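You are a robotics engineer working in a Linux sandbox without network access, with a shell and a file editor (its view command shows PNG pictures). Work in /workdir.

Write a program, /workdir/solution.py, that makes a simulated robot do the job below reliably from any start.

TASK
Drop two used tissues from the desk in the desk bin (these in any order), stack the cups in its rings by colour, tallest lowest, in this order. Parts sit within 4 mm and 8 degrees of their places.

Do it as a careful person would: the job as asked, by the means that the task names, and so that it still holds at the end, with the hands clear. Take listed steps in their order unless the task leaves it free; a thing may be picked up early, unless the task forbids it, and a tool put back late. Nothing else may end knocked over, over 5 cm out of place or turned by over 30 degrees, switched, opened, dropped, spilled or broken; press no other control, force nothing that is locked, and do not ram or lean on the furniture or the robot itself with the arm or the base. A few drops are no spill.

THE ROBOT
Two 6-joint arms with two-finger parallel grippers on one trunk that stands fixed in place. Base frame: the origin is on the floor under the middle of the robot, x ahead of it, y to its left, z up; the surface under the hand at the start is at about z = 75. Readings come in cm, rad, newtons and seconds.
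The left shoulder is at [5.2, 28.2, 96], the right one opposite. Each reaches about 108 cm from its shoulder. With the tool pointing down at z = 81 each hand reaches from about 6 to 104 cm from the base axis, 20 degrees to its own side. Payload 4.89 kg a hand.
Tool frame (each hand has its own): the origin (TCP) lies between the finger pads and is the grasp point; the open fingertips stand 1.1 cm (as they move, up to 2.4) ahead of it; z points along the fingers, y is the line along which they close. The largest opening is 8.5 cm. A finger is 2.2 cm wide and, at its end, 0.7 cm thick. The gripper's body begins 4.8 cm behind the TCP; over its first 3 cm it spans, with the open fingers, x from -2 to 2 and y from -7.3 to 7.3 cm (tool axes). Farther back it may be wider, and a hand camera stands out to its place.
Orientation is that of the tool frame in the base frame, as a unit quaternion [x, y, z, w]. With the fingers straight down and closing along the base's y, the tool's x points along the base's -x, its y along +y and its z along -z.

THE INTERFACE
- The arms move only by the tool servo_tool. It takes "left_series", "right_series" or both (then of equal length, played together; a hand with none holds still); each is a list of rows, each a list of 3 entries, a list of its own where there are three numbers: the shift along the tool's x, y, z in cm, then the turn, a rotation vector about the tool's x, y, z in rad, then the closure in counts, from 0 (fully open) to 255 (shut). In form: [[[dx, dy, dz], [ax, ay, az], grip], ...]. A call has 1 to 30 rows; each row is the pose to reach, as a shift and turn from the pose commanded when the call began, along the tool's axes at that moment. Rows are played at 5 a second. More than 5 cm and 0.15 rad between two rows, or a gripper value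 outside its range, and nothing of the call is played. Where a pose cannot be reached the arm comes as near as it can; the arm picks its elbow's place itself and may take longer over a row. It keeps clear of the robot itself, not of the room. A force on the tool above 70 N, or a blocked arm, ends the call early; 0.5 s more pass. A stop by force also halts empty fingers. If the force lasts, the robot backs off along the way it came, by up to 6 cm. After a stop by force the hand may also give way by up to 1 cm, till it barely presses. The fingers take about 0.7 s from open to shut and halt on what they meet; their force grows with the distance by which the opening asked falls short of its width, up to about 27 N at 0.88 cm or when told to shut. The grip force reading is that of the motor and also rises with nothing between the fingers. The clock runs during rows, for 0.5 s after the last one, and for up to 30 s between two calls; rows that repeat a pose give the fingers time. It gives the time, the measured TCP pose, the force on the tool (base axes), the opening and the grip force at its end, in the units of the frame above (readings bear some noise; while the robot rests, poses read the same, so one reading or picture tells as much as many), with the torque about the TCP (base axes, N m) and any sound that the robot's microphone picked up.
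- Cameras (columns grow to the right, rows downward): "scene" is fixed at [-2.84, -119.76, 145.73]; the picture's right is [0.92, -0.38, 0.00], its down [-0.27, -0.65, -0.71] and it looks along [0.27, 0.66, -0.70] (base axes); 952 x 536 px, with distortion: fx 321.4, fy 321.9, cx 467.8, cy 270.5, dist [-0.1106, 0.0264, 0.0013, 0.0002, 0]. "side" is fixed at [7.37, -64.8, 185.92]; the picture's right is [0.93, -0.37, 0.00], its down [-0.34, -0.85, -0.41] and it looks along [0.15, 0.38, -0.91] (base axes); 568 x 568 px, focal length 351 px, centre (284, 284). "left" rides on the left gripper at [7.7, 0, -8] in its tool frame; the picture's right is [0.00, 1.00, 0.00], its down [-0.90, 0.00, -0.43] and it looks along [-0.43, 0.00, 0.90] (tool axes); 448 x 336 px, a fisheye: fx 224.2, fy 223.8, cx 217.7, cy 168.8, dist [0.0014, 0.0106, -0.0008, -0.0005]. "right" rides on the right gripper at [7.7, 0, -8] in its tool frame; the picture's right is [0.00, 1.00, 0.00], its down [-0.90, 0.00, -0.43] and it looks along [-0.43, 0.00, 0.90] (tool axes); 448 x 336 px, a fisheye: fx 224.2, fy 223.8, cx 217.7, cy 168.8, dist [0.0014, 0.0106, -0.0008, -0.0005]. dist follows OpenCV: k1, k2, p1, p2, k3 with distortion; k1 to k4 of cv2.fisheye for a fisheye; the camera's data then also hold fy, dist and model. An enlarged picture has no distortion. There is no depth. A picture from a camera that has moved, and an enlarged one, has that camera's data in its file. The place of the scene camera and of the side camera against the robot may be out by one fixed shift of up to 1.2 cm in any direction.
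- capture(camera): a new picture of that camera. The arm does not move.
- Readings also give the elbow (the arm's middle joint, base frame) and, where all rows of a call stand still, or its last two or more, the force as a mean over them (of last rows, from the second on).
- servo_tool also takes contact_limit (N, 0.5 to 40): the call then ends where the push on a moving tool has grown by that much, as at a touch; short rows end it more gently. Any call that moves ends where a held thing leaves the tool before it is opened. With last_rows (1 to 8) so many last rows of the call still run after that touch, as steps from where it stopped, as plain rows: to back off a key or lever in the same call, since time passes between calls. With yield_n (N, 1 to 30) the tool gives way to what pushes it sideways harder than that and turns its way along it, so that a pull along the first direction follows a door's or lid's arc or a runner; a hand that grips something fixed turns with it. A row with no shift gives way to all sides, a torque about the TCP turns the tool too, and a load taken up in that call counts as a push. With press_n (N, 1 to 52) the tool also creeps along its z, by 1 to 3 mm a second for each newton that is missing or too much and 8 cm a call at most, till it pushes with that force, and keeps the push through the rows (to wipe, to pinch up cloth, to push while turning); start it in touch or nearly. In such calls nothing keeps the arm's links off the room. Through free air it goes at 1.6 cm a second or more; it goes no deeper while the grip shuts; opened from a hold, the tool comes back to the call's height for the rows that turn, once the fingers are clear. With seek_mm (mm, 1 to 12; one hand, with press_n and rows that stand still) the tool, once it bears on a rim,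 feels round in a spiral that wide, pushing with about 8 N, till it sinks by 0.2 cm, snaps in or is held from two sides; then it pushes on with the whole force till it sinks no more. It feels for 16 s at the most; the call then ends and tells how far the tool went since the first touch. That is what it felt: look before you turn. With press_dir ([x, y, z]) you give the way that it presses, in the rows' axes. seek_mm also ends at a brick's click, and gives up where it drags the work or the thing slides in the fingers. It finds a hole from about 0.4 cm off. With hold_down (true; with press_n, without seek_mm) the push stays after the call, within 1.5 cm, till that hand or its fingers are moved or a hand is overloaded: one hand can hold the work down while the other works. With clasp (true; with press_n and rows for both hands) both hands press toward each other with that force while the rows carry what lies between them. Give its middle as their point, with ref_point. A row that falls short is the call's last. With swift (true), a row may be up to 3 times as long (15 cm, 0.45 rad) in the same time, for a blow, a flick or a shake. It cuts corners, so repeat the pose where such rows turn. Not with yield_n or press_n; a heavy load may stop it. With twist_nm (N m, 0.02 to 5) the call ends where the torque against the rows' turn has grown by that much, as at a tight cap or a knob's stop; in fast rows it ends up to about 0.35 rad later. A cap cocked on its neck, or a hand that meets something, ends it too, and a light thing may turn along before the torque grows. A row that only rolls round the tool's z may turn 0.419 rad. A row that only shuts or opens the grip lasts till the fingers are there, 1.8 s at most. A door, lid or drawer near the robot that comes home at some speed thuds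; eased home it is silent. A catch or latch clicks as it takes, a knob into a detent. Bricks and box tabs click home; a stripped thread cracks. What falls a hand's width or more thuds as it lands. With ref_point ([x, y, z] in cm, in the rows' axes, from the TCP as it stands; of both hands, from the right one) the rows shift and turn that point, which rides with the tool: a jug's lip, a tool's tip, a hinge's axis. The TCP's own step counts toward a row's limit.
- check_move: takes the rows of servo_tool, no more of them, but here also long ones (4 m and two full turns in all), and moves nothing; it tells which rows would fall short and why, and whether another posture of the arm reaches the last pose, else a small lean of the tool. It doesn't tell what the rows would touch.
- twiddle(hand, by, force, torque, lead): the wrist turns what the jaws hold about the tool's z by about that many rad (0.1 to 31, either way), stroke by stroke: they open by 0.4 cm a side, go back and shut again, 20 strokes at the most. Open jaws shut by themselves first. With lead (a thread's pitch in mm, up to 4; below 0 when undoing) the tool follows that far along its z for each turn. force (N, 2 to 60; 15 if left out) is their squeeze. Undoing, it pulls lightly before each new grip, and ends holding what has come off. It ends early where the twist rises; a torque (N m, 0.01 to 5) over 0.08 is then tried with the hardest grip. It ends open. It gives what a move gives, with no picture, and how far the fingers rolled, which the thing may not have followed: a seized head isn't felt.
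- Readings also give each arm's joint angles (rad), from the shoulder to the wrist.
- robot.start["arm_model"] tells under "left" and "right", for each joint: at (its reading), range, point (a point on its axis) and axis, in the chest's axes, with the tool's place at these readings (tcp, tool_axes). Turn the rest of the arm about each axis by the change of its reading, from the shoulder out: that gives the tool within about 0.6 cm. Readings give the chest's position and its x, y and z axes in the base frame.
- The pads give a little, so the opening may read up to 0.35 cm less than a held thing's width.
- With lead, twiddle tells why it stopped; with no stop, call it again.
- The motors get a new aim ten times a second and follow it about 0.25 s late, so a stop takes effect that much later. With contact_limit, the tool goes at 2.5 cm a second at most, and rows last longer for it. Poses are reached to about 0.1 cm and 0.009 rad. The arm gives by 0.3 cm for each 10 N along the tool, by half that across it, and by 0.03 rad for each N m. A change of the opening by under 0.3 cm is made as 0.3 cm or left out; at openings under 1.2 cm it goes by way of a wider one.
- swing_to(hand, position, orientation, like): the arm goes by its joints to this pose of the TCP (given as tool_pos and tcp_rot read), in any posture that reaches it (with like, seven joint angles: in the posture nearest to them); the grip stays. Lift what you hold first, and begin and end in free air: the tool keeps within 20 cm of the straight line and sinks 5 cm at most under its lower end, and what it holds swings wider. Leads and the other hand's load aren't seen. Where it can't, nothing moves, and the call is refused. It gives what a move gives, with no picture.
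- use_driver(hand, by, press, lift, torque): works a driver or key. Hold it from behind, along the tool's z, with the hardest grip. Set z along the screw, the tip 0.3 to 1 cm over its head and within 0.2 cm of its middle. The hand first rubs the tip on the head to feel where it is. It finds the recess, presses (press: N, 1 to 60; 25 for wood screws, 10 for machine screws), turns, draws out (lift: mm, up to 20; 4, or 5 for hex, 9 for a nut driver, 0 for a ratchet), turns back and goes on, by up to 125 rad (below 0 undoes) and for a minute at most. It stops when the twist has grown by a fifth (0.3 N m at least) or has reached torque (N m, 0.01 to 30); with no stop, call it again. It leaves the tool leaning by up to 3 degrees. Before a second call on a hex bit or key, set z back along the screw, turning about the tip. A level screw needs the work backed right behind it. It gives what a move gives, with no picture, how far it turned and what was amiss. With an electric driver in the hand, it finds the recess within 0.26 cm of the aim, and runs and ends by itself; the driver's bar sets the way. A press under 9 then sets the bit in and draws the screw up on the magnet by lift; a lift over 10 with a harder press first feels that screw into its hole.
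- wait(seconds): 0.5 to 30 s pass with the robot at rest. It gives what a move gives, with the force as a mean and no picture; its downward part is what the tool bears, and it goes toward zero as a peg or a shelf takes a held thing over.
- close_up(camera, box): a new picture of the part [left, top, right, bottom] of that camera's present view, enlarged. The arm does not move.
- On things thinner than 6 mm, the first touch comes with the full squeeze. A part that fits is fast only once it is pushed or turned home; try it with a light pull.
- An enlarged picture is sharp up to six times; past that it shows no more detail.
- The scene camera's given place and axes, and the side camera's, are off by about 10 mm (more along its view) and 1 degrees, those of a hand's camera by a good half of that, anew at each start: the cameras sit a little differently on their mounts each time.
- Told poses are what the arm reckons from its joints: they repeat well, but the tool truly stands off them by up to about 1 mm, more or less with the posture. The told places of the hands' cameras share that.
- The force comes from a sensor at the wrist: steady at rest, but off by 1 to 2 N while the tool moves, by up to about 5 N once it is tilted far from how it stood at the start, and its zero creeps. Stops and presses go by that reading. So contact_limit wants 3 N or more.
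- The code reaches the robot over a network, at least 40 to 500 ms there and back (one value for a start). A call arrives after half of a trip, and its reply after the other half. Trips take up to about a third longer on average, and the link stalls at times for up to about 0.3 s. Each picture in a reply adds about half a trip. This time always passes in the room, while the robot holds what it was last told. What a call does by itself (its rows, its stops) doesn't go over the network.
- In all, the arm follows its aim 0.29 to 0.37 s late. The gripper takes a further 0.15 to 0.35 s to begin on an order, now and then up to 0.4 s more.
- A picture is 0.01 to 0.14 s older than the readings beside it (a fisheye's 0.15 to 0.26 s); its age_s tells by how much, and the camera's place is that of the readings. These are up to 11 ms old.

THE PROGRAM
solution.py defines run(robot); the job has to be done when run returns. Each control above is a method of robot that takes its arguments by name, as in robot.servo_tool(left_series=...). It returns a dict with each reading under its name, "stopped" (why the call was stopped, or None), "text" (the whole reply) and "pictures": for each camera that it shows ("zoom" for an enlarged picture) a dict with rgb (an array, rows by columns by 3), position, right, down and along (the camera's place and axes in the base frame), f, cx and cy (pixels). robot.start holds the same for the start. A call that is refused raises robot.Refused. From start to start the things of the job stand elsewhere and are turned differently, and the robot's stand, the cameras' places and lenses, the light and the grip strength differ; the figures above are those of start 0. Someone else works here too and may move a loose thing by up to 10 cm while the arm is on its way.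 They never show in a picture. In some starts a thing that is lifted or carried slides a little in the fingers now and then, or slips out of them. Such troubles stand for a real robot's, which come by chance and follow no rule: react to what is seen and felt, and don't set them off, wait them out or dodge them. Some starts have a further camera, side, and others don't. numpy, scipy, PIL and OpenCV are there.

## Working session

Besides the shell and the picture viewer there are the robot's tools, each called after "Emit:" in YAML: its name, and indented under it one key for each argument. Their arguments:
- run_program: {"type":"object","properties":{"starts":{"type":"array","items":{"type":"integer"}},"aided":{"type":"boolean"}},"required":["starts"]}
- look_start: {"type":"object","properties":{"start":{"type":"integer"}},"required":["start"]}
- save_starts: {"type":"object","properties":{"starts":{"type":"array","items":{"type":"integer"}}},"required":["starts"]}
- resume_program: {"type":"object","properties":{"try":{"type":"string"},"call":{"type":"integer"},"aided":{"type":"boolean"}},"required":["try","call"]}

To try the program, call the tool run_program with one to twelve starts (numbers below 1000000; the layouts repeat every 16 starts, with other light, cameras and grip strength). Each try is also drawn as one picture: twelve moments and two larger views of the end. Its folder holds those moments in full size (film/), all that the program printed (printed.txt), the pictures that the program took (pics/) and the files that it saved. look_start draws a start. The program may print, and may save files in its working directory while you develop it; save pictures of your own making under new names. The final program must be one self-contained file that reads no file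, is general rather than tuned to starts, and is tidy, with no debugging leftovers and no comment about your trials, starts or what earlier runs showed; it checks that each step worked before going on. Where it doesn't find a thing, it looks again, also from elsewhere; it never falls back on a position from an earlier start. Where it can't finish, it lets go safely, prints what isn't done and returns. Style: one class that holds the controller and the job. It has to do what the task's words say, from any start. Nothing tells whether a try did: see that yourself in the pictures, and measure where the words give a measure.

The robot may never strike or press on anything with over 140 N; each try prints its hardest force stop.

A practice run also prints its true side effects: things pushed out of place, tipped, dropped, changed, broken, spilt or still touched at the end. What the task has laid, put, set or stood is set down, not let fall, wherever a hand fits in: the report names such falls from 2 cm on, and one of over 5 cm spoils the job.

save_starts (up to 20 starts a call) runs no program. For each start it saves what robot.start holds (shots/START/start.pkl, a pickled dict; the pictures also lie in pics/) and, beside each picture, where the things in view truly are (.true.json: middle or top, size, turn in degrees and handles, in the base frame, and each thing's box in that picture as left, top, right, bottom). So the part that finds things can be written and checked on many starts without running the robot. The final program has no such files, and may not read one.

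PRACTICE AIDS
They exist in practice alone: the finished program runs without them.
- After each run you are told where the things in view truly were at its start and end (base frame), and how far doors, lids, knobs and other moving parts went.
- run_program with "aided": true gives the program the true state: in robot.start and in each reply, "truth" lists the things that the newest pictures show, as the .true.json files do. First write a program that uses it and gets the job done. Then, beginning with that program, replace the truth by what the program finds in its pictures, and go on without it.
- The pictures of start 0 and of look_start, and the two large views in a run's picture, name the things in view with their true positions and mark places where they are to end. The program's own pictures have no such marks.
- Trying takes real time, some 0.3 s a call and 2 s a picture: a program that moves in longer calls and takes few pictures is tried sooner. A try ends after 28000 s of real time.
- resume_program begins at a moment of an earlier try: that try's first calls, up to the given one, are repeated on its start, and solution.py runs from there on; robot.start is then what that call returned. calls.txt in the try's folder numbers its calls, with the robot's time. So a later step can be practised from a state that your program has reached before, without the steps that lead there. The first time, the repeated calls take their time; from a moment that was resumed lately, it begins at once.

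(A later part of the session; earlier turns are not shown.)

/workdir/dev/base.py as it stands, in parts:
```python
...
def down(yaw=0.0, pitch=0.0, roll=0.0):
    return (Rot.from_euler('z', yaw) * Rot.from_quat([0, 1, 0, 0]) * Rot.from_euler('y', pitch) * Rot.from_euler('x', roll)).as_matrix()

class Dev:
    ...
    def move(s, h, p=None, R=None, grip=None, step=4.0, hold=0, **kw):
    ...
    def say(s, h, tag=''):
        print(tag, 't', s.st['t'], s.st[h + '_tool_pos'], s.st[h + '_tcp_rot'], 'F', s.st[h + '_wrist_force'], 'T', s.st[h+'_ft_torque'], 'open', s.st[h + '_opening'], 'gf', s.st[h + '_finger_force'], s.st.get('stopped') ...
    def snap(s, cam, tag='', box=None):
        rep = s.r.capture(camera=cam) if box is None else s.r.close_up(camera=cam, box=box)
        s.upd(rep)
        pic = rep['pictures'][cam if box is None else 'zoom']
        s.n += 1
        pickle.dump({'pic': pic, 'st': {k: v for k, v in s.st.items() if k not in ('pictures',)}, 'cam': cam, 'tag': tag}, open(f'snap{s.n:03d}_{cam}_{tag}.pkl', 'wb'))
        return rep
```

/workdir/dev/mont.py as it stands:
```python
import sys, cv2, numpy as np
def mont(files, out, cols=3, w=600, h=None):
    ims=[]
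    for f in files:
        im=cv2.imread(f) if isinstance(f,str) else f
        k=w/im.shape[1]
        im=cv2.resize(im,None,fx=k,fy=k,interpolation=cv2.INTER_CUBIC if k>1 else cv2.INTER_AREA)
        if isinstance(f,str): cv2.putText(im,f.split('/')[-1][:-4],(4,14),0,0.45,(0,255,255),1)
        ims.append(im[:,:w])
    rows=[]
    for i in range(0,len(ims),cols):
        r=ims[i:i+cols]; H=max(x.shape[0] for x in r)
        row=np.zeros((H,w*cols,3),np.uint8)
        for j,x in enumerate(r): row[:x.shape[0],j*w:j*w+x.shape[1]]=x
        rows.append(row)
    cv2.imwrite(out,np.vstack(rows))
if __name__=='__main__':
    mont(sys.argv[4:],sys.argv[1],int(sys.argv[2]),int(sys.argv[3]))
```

View /workdir/v/a.png

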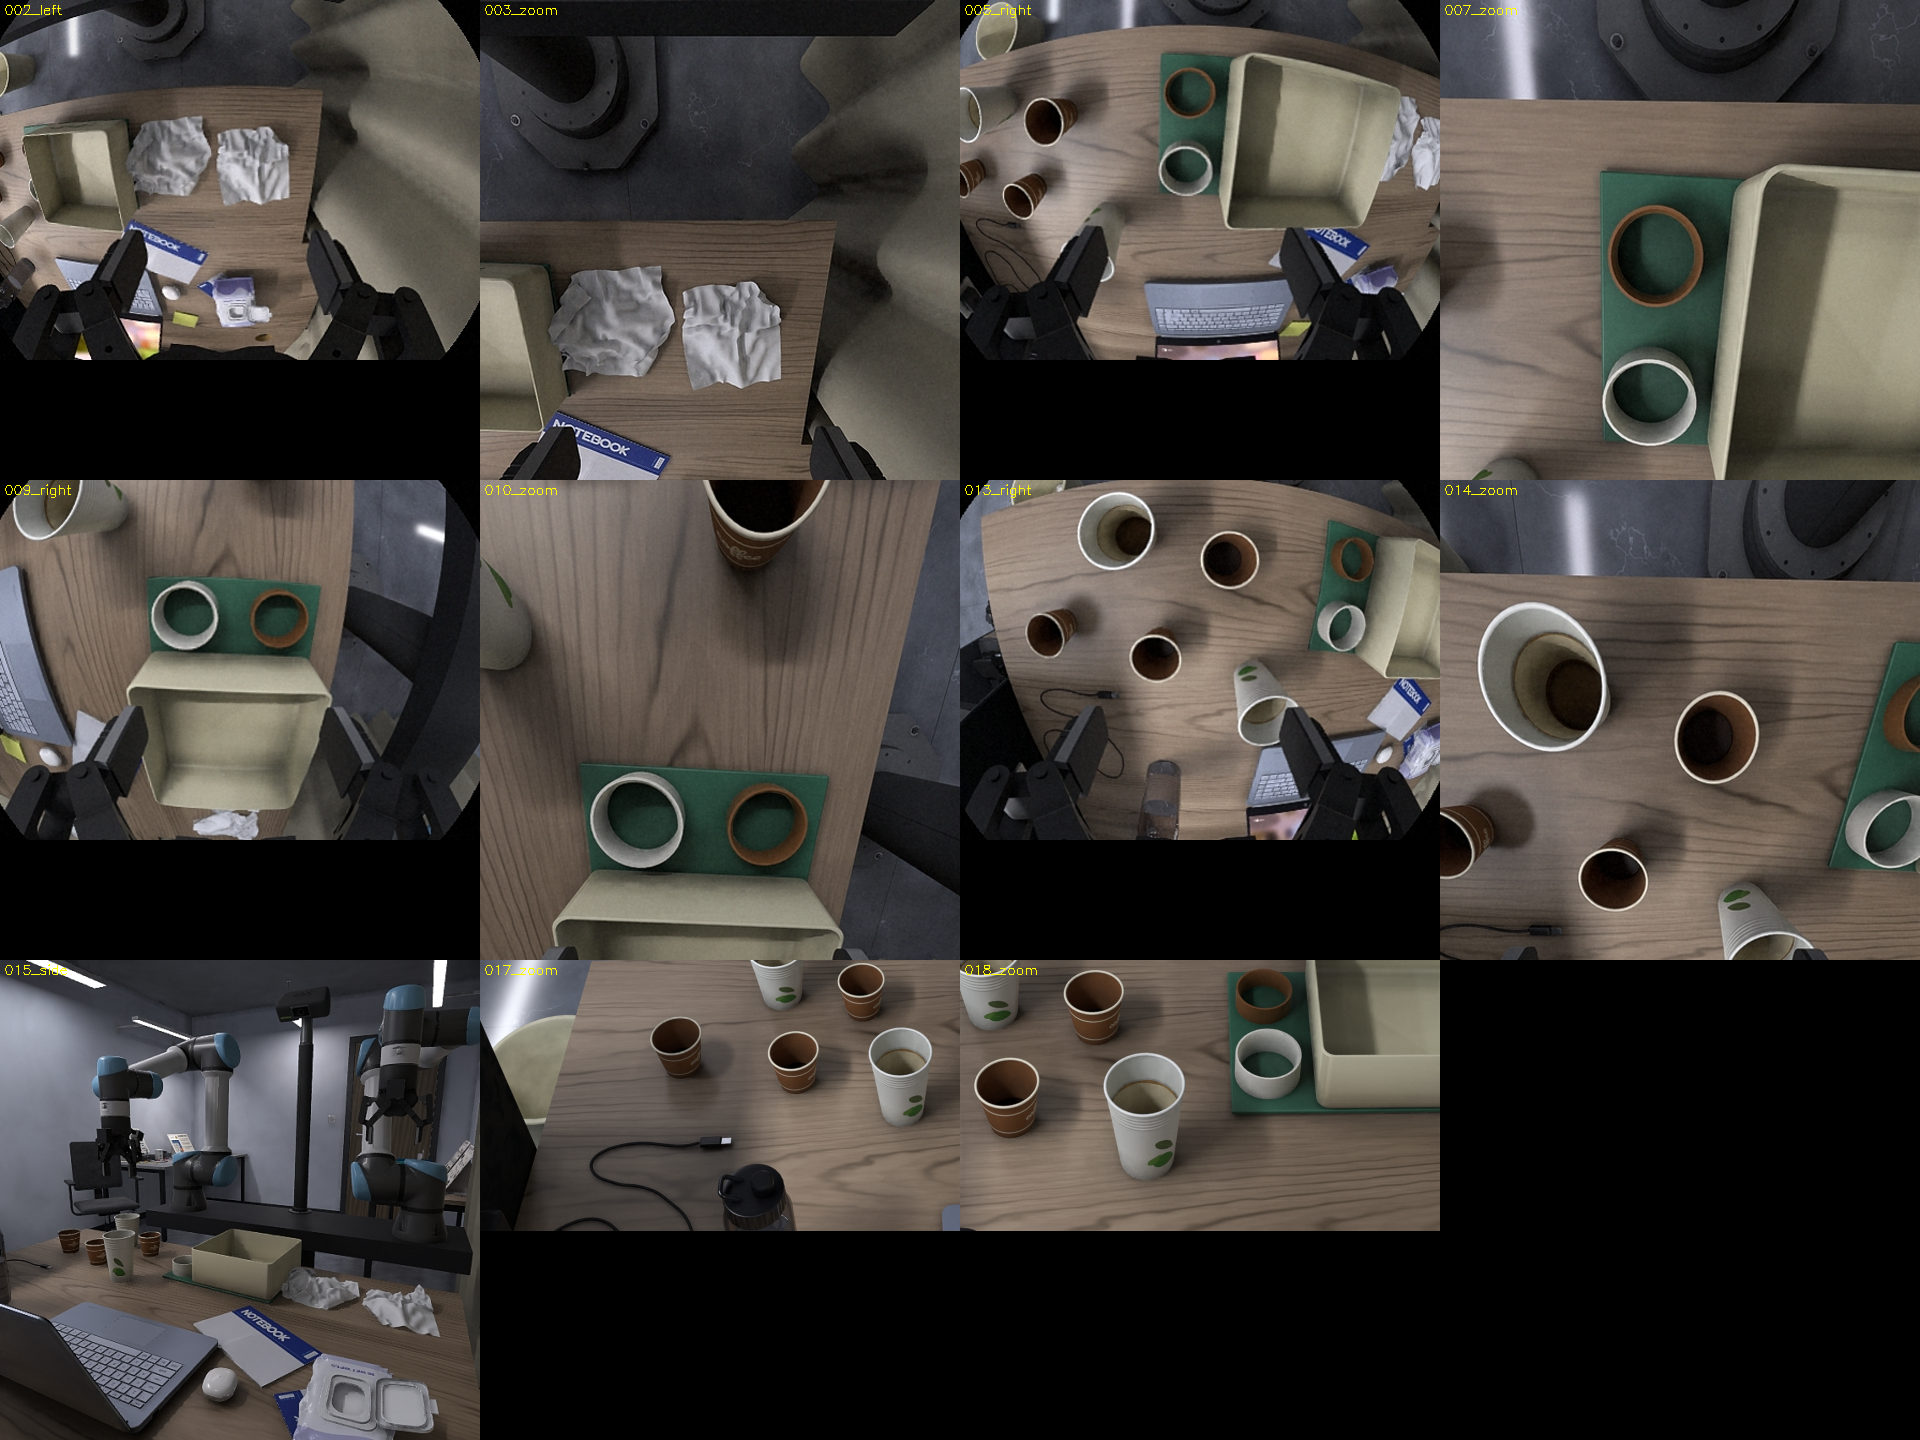

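```bash
cd /workdir; cat > dev/vis.py <<'E'
import numpy as np, cv2, pickle, glob, json
from scipy.spatial.transform import Rotation as Rot
from scipy.optimize import least_squares
from scipy.ndimage import map_coordinates, gaussian_filter1d

def frame(pic, m=None):
    A = np.stack([pic['right'], pic['down'], pic['along']], 1).astype(float)
    u, _, vt = np.linalg.svd(A); A = u @ vt
    o = np.array(pic['position'], float)
    if m is not None:
        o = o + A @ m[:3]; A = A @ Rot.from_rotvec(m[3:]).as_matrix()
    return o, A

def project(pic, P, m=None):
    o, A = frame(pic, m)
    c = (np.asarray(P, float) - o) @ A
    if pic.get('model') == 'fisheye':
        r = np.hypot(c[..., 0], c[..., 1]) + 1e-9
        t = np.arctan2(r, c[..., 2]); k = pic['dist']; t2 = t * t
        s = t * (1 + t2 * (k[0] + t2 * (k[1] + t2 * (k[2] + t2 * k[3])))) / r
    else:
        s = 1 / np.maximum(c[..., 2], 1e-3)
    return np.stack([pic['cx'] + pic['f'] * c[..., 0] * s, pic['cy'] + pic.get('fy', pic['f']) * c[..., 1] * s], -1)

def rays(pic, uv):
    uv = np.asarray(uv, float)
    x = (uv[..., 0] - pic['cx']) / pic['f']; y = (uv[..., 1] - pic['cy']) / pic.get('fy', pic['f'])
    if pic.get('model') == 'fisheye':
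        d = np.hypot(x, y) + 1e-9; t = d.copy(); k = pic['dist']
        for _ in range(6):
            t2 = t * t; t = d / (1 + t2 * (k[0] + t2 * (k[1] + t2 * (k[2] + t2 * k[3]))))
        return np.stack([x / d * np.sin(t), y / d * np.sin(t), np.cos(t)], -1)
    v = np.stack([x, y, np.ones_like(x)], -1)
    return v / np.linalg.norm(v, axis=-1, keepdims=True)

def on_plane(pic, uv, z, m=None):
    o, A = frame(pic, m); d = rays(pic, uv) @ A.T
    return o + d * ((z - o[2]) / d[..., 2:3])

def ortho(pic, z, c, half, res, m=None, yaw=0):
    g = np.arange(-half, half + 1e-6, res)
    X, Y = np.meshgrid(g, g, indexing='ij')
    P = np.stack([c[0] + X*np.cos(yaw)-Y*np.sin(yaw), c[1] + X*np.sin(yaw)+Y*np.cos(yaw), np.full_like(X, z)], -1)
    uv = project(pic, P, m).astype(np.float32)
    return cv2.remap(pic['rgb'], uv[..., 0], uv[..., 1], cv2.INTER_CUBIC)
E
cat > dev/t1.py <<'E'
import sys; sys.path.insert(0,'dev')
from vis import *
from mont import mont
ims=[]
for n in ('snap003_right_rings','snap004_right_ringsz','snap006_right_rings2z'):
    p=pickle.load(open(f'runs/003_start11/{n}.pkl','rb'))['pic']
    for z in (75.5,78,79.5):
        im=ortho(p,z,(48.5-0.35,0.3-10),11,0.04,yaw=np.radians(-92))[:,:,::-1].copy()
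        for k in range(0,551,25):
            cv2.line(im,(k,0),(k,8 if k%125 else 20),(0,255,255),1); cv2.line(im,(0,k),(8 if k%125 else 20,k),(0,255,255),1)
        ims.append(im)
mont(ims,'v/a.png',3,551)
E
python3 dev/t1.py
```

```text
(no output)
```

View /workdir/v/a.png

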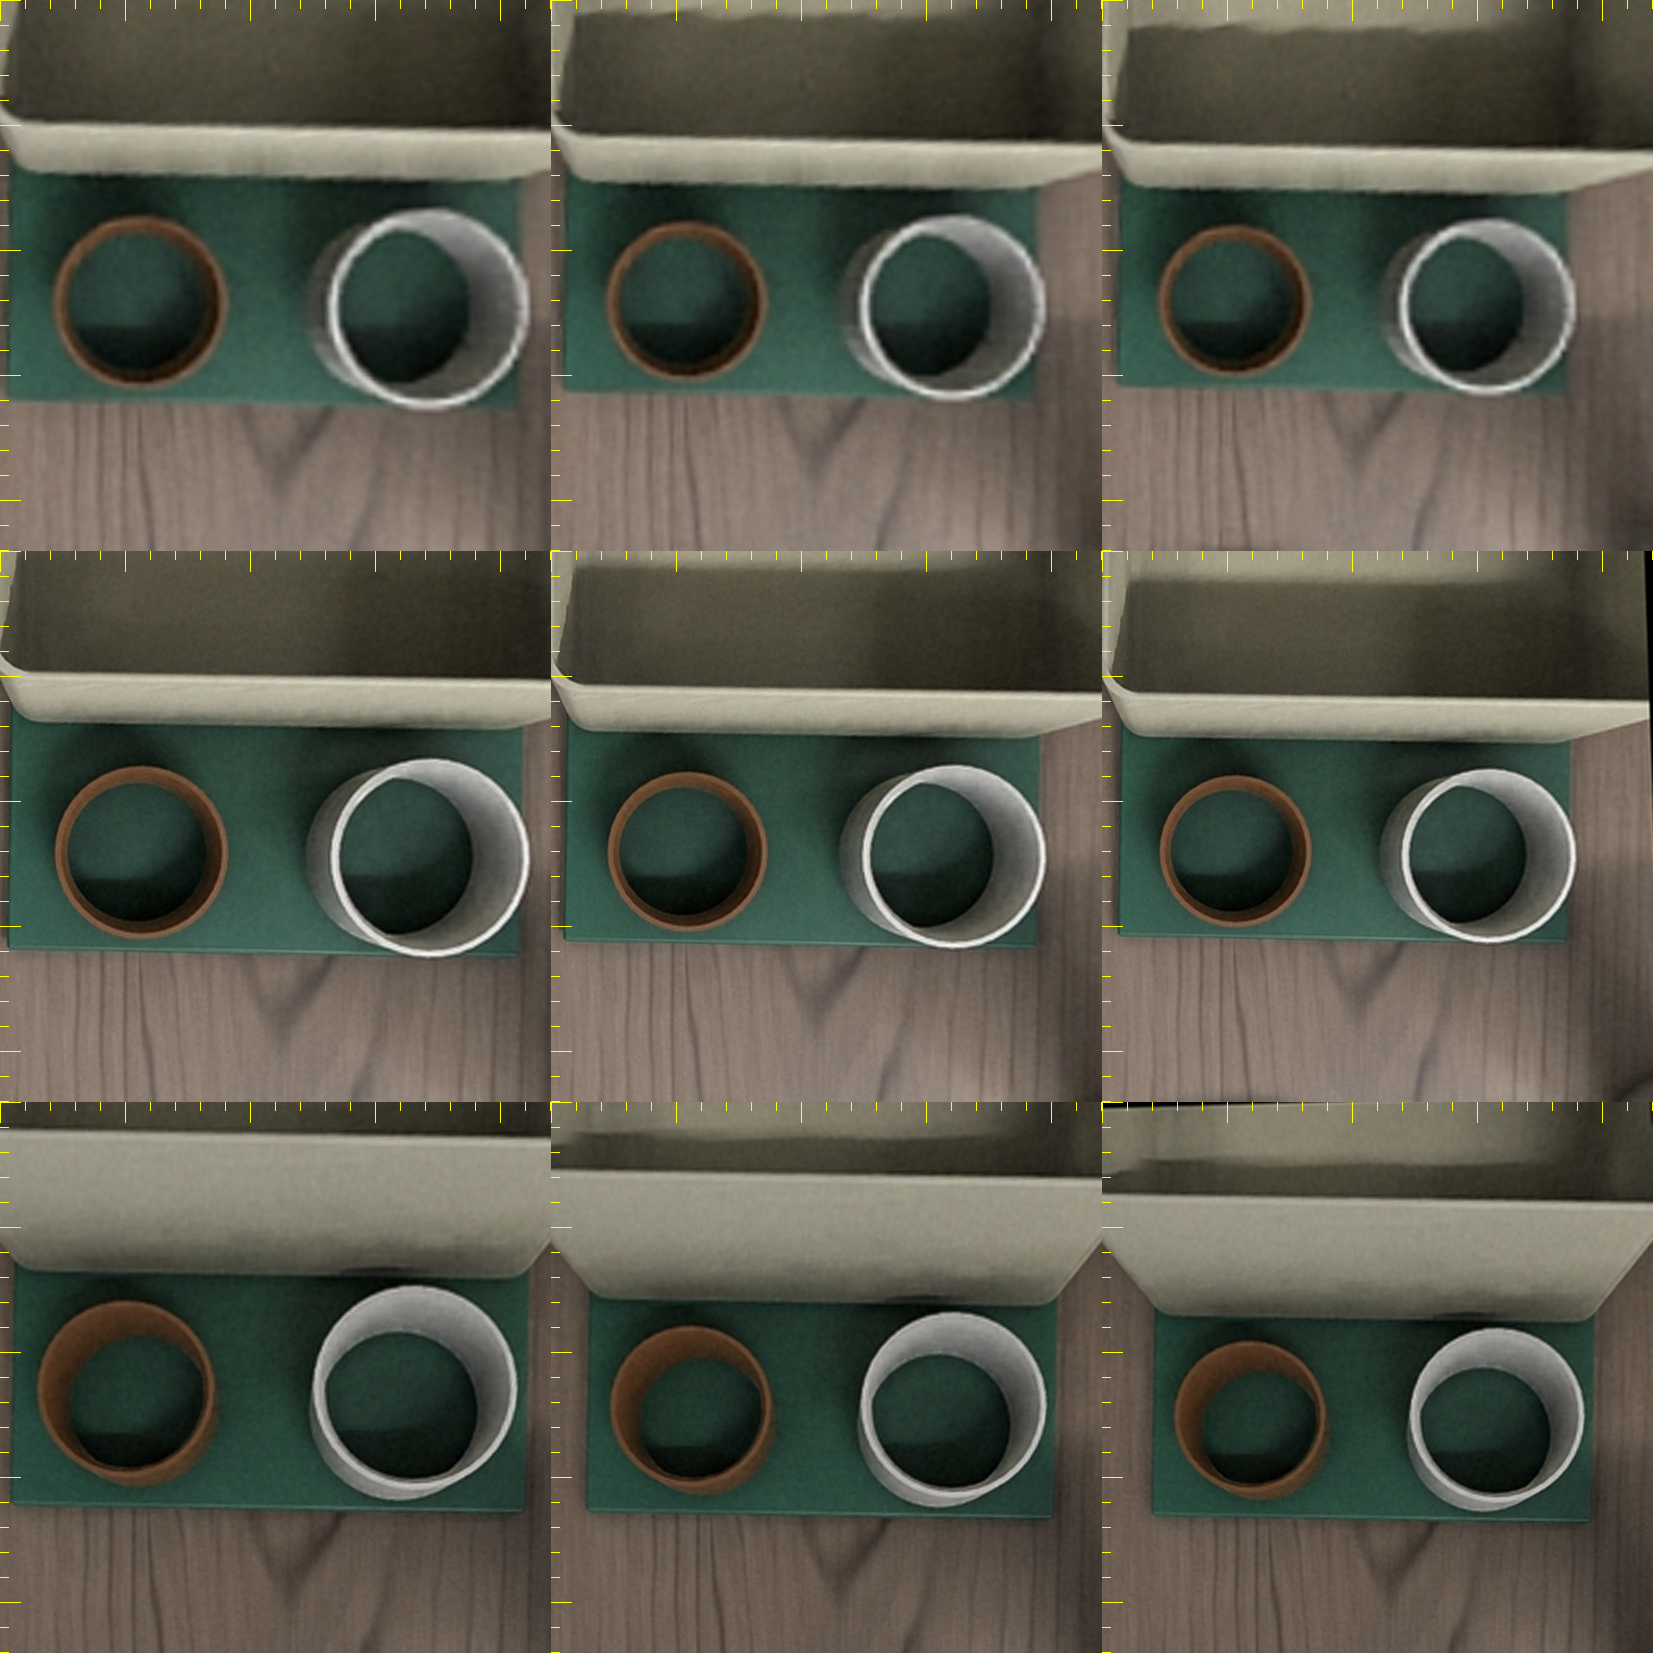

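```bash
cd /workdir; cat dev/base.py > solution.py; cat >> solution.py <<'E'
import sys; sys.path.insert(0, '/workdir/dev')
from vis import project
def run(robot):
    d = Dev(robot)
    T = {}
    def note():
        for t in d.last_truth: T[(t['name'], tuple(t['centre']))] = t
    note()
    d.move('left', [38, 42, 116], down(), hold=2)
    d.snap('left', 'survey'); note()
    d.move('right', [38, -25, 116], down(), hold=2)
    d.snap('right', 'survey1'); note()
    d.move('right', [38, 5, 116], down(), hold=2)
    d.snap('right', 'survey2'); note()
    d.move('left', [30, 55, 116], down(), hold=0)
    b = [t for t in T.values() if t['name'] == 'desk bin'][0]
    a = np.radians(b['yaw']); ex = np.array([np.cos(a), np.sin(a)])
    c = np.array(b['centre'][:2]) + 10 * ex
    def view(c, z, yaw, h, rad, tag, back=3, pitch=0):
        R = down(yaw, pitch)
        cam = np.array([c[0] - back * np.cos(yaw), c[1] - back * np.sin(yaw), h])
        p = cam - R @ [7.7, 0, -8]
        d.move('right', p, R, hold=2); d.say('right', tag)
        pic = d.snap('right', tag)['pictures']['right']
        t = np.linspace(0, 6.28, 24)
        uv = project(pic, np.stack([c[0] + rad * np.cos(t), c[1] + rad * np.sin(t), z + 0 * t], 1))
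        lo, hi = uv.min(0), uv.max(0)
        d.snap('right', tag + 'z', [int(max(0, lo[0])), int(max(0, lo[1])), int(min(448, hi[0])), int(min(336, hi[1]))])
    for k, y in enumerate((0, 1.57, -1.57)):
        view(c, 79, y, 108, 10, f'ring{k}')
    cups = np.array([t['centre'][:2] for t in T.values() if 'cup' in t['name']])
    for k, y in enumerate((-1.57, 0, 1.57)):
        view(cups.mean(0), 82, y, 114, 18, f'cups{k}', back=8)
    pickle.dump(list(T.values()), open('truth.pkl', 'wb'))
E
```

```text
(no output)
```

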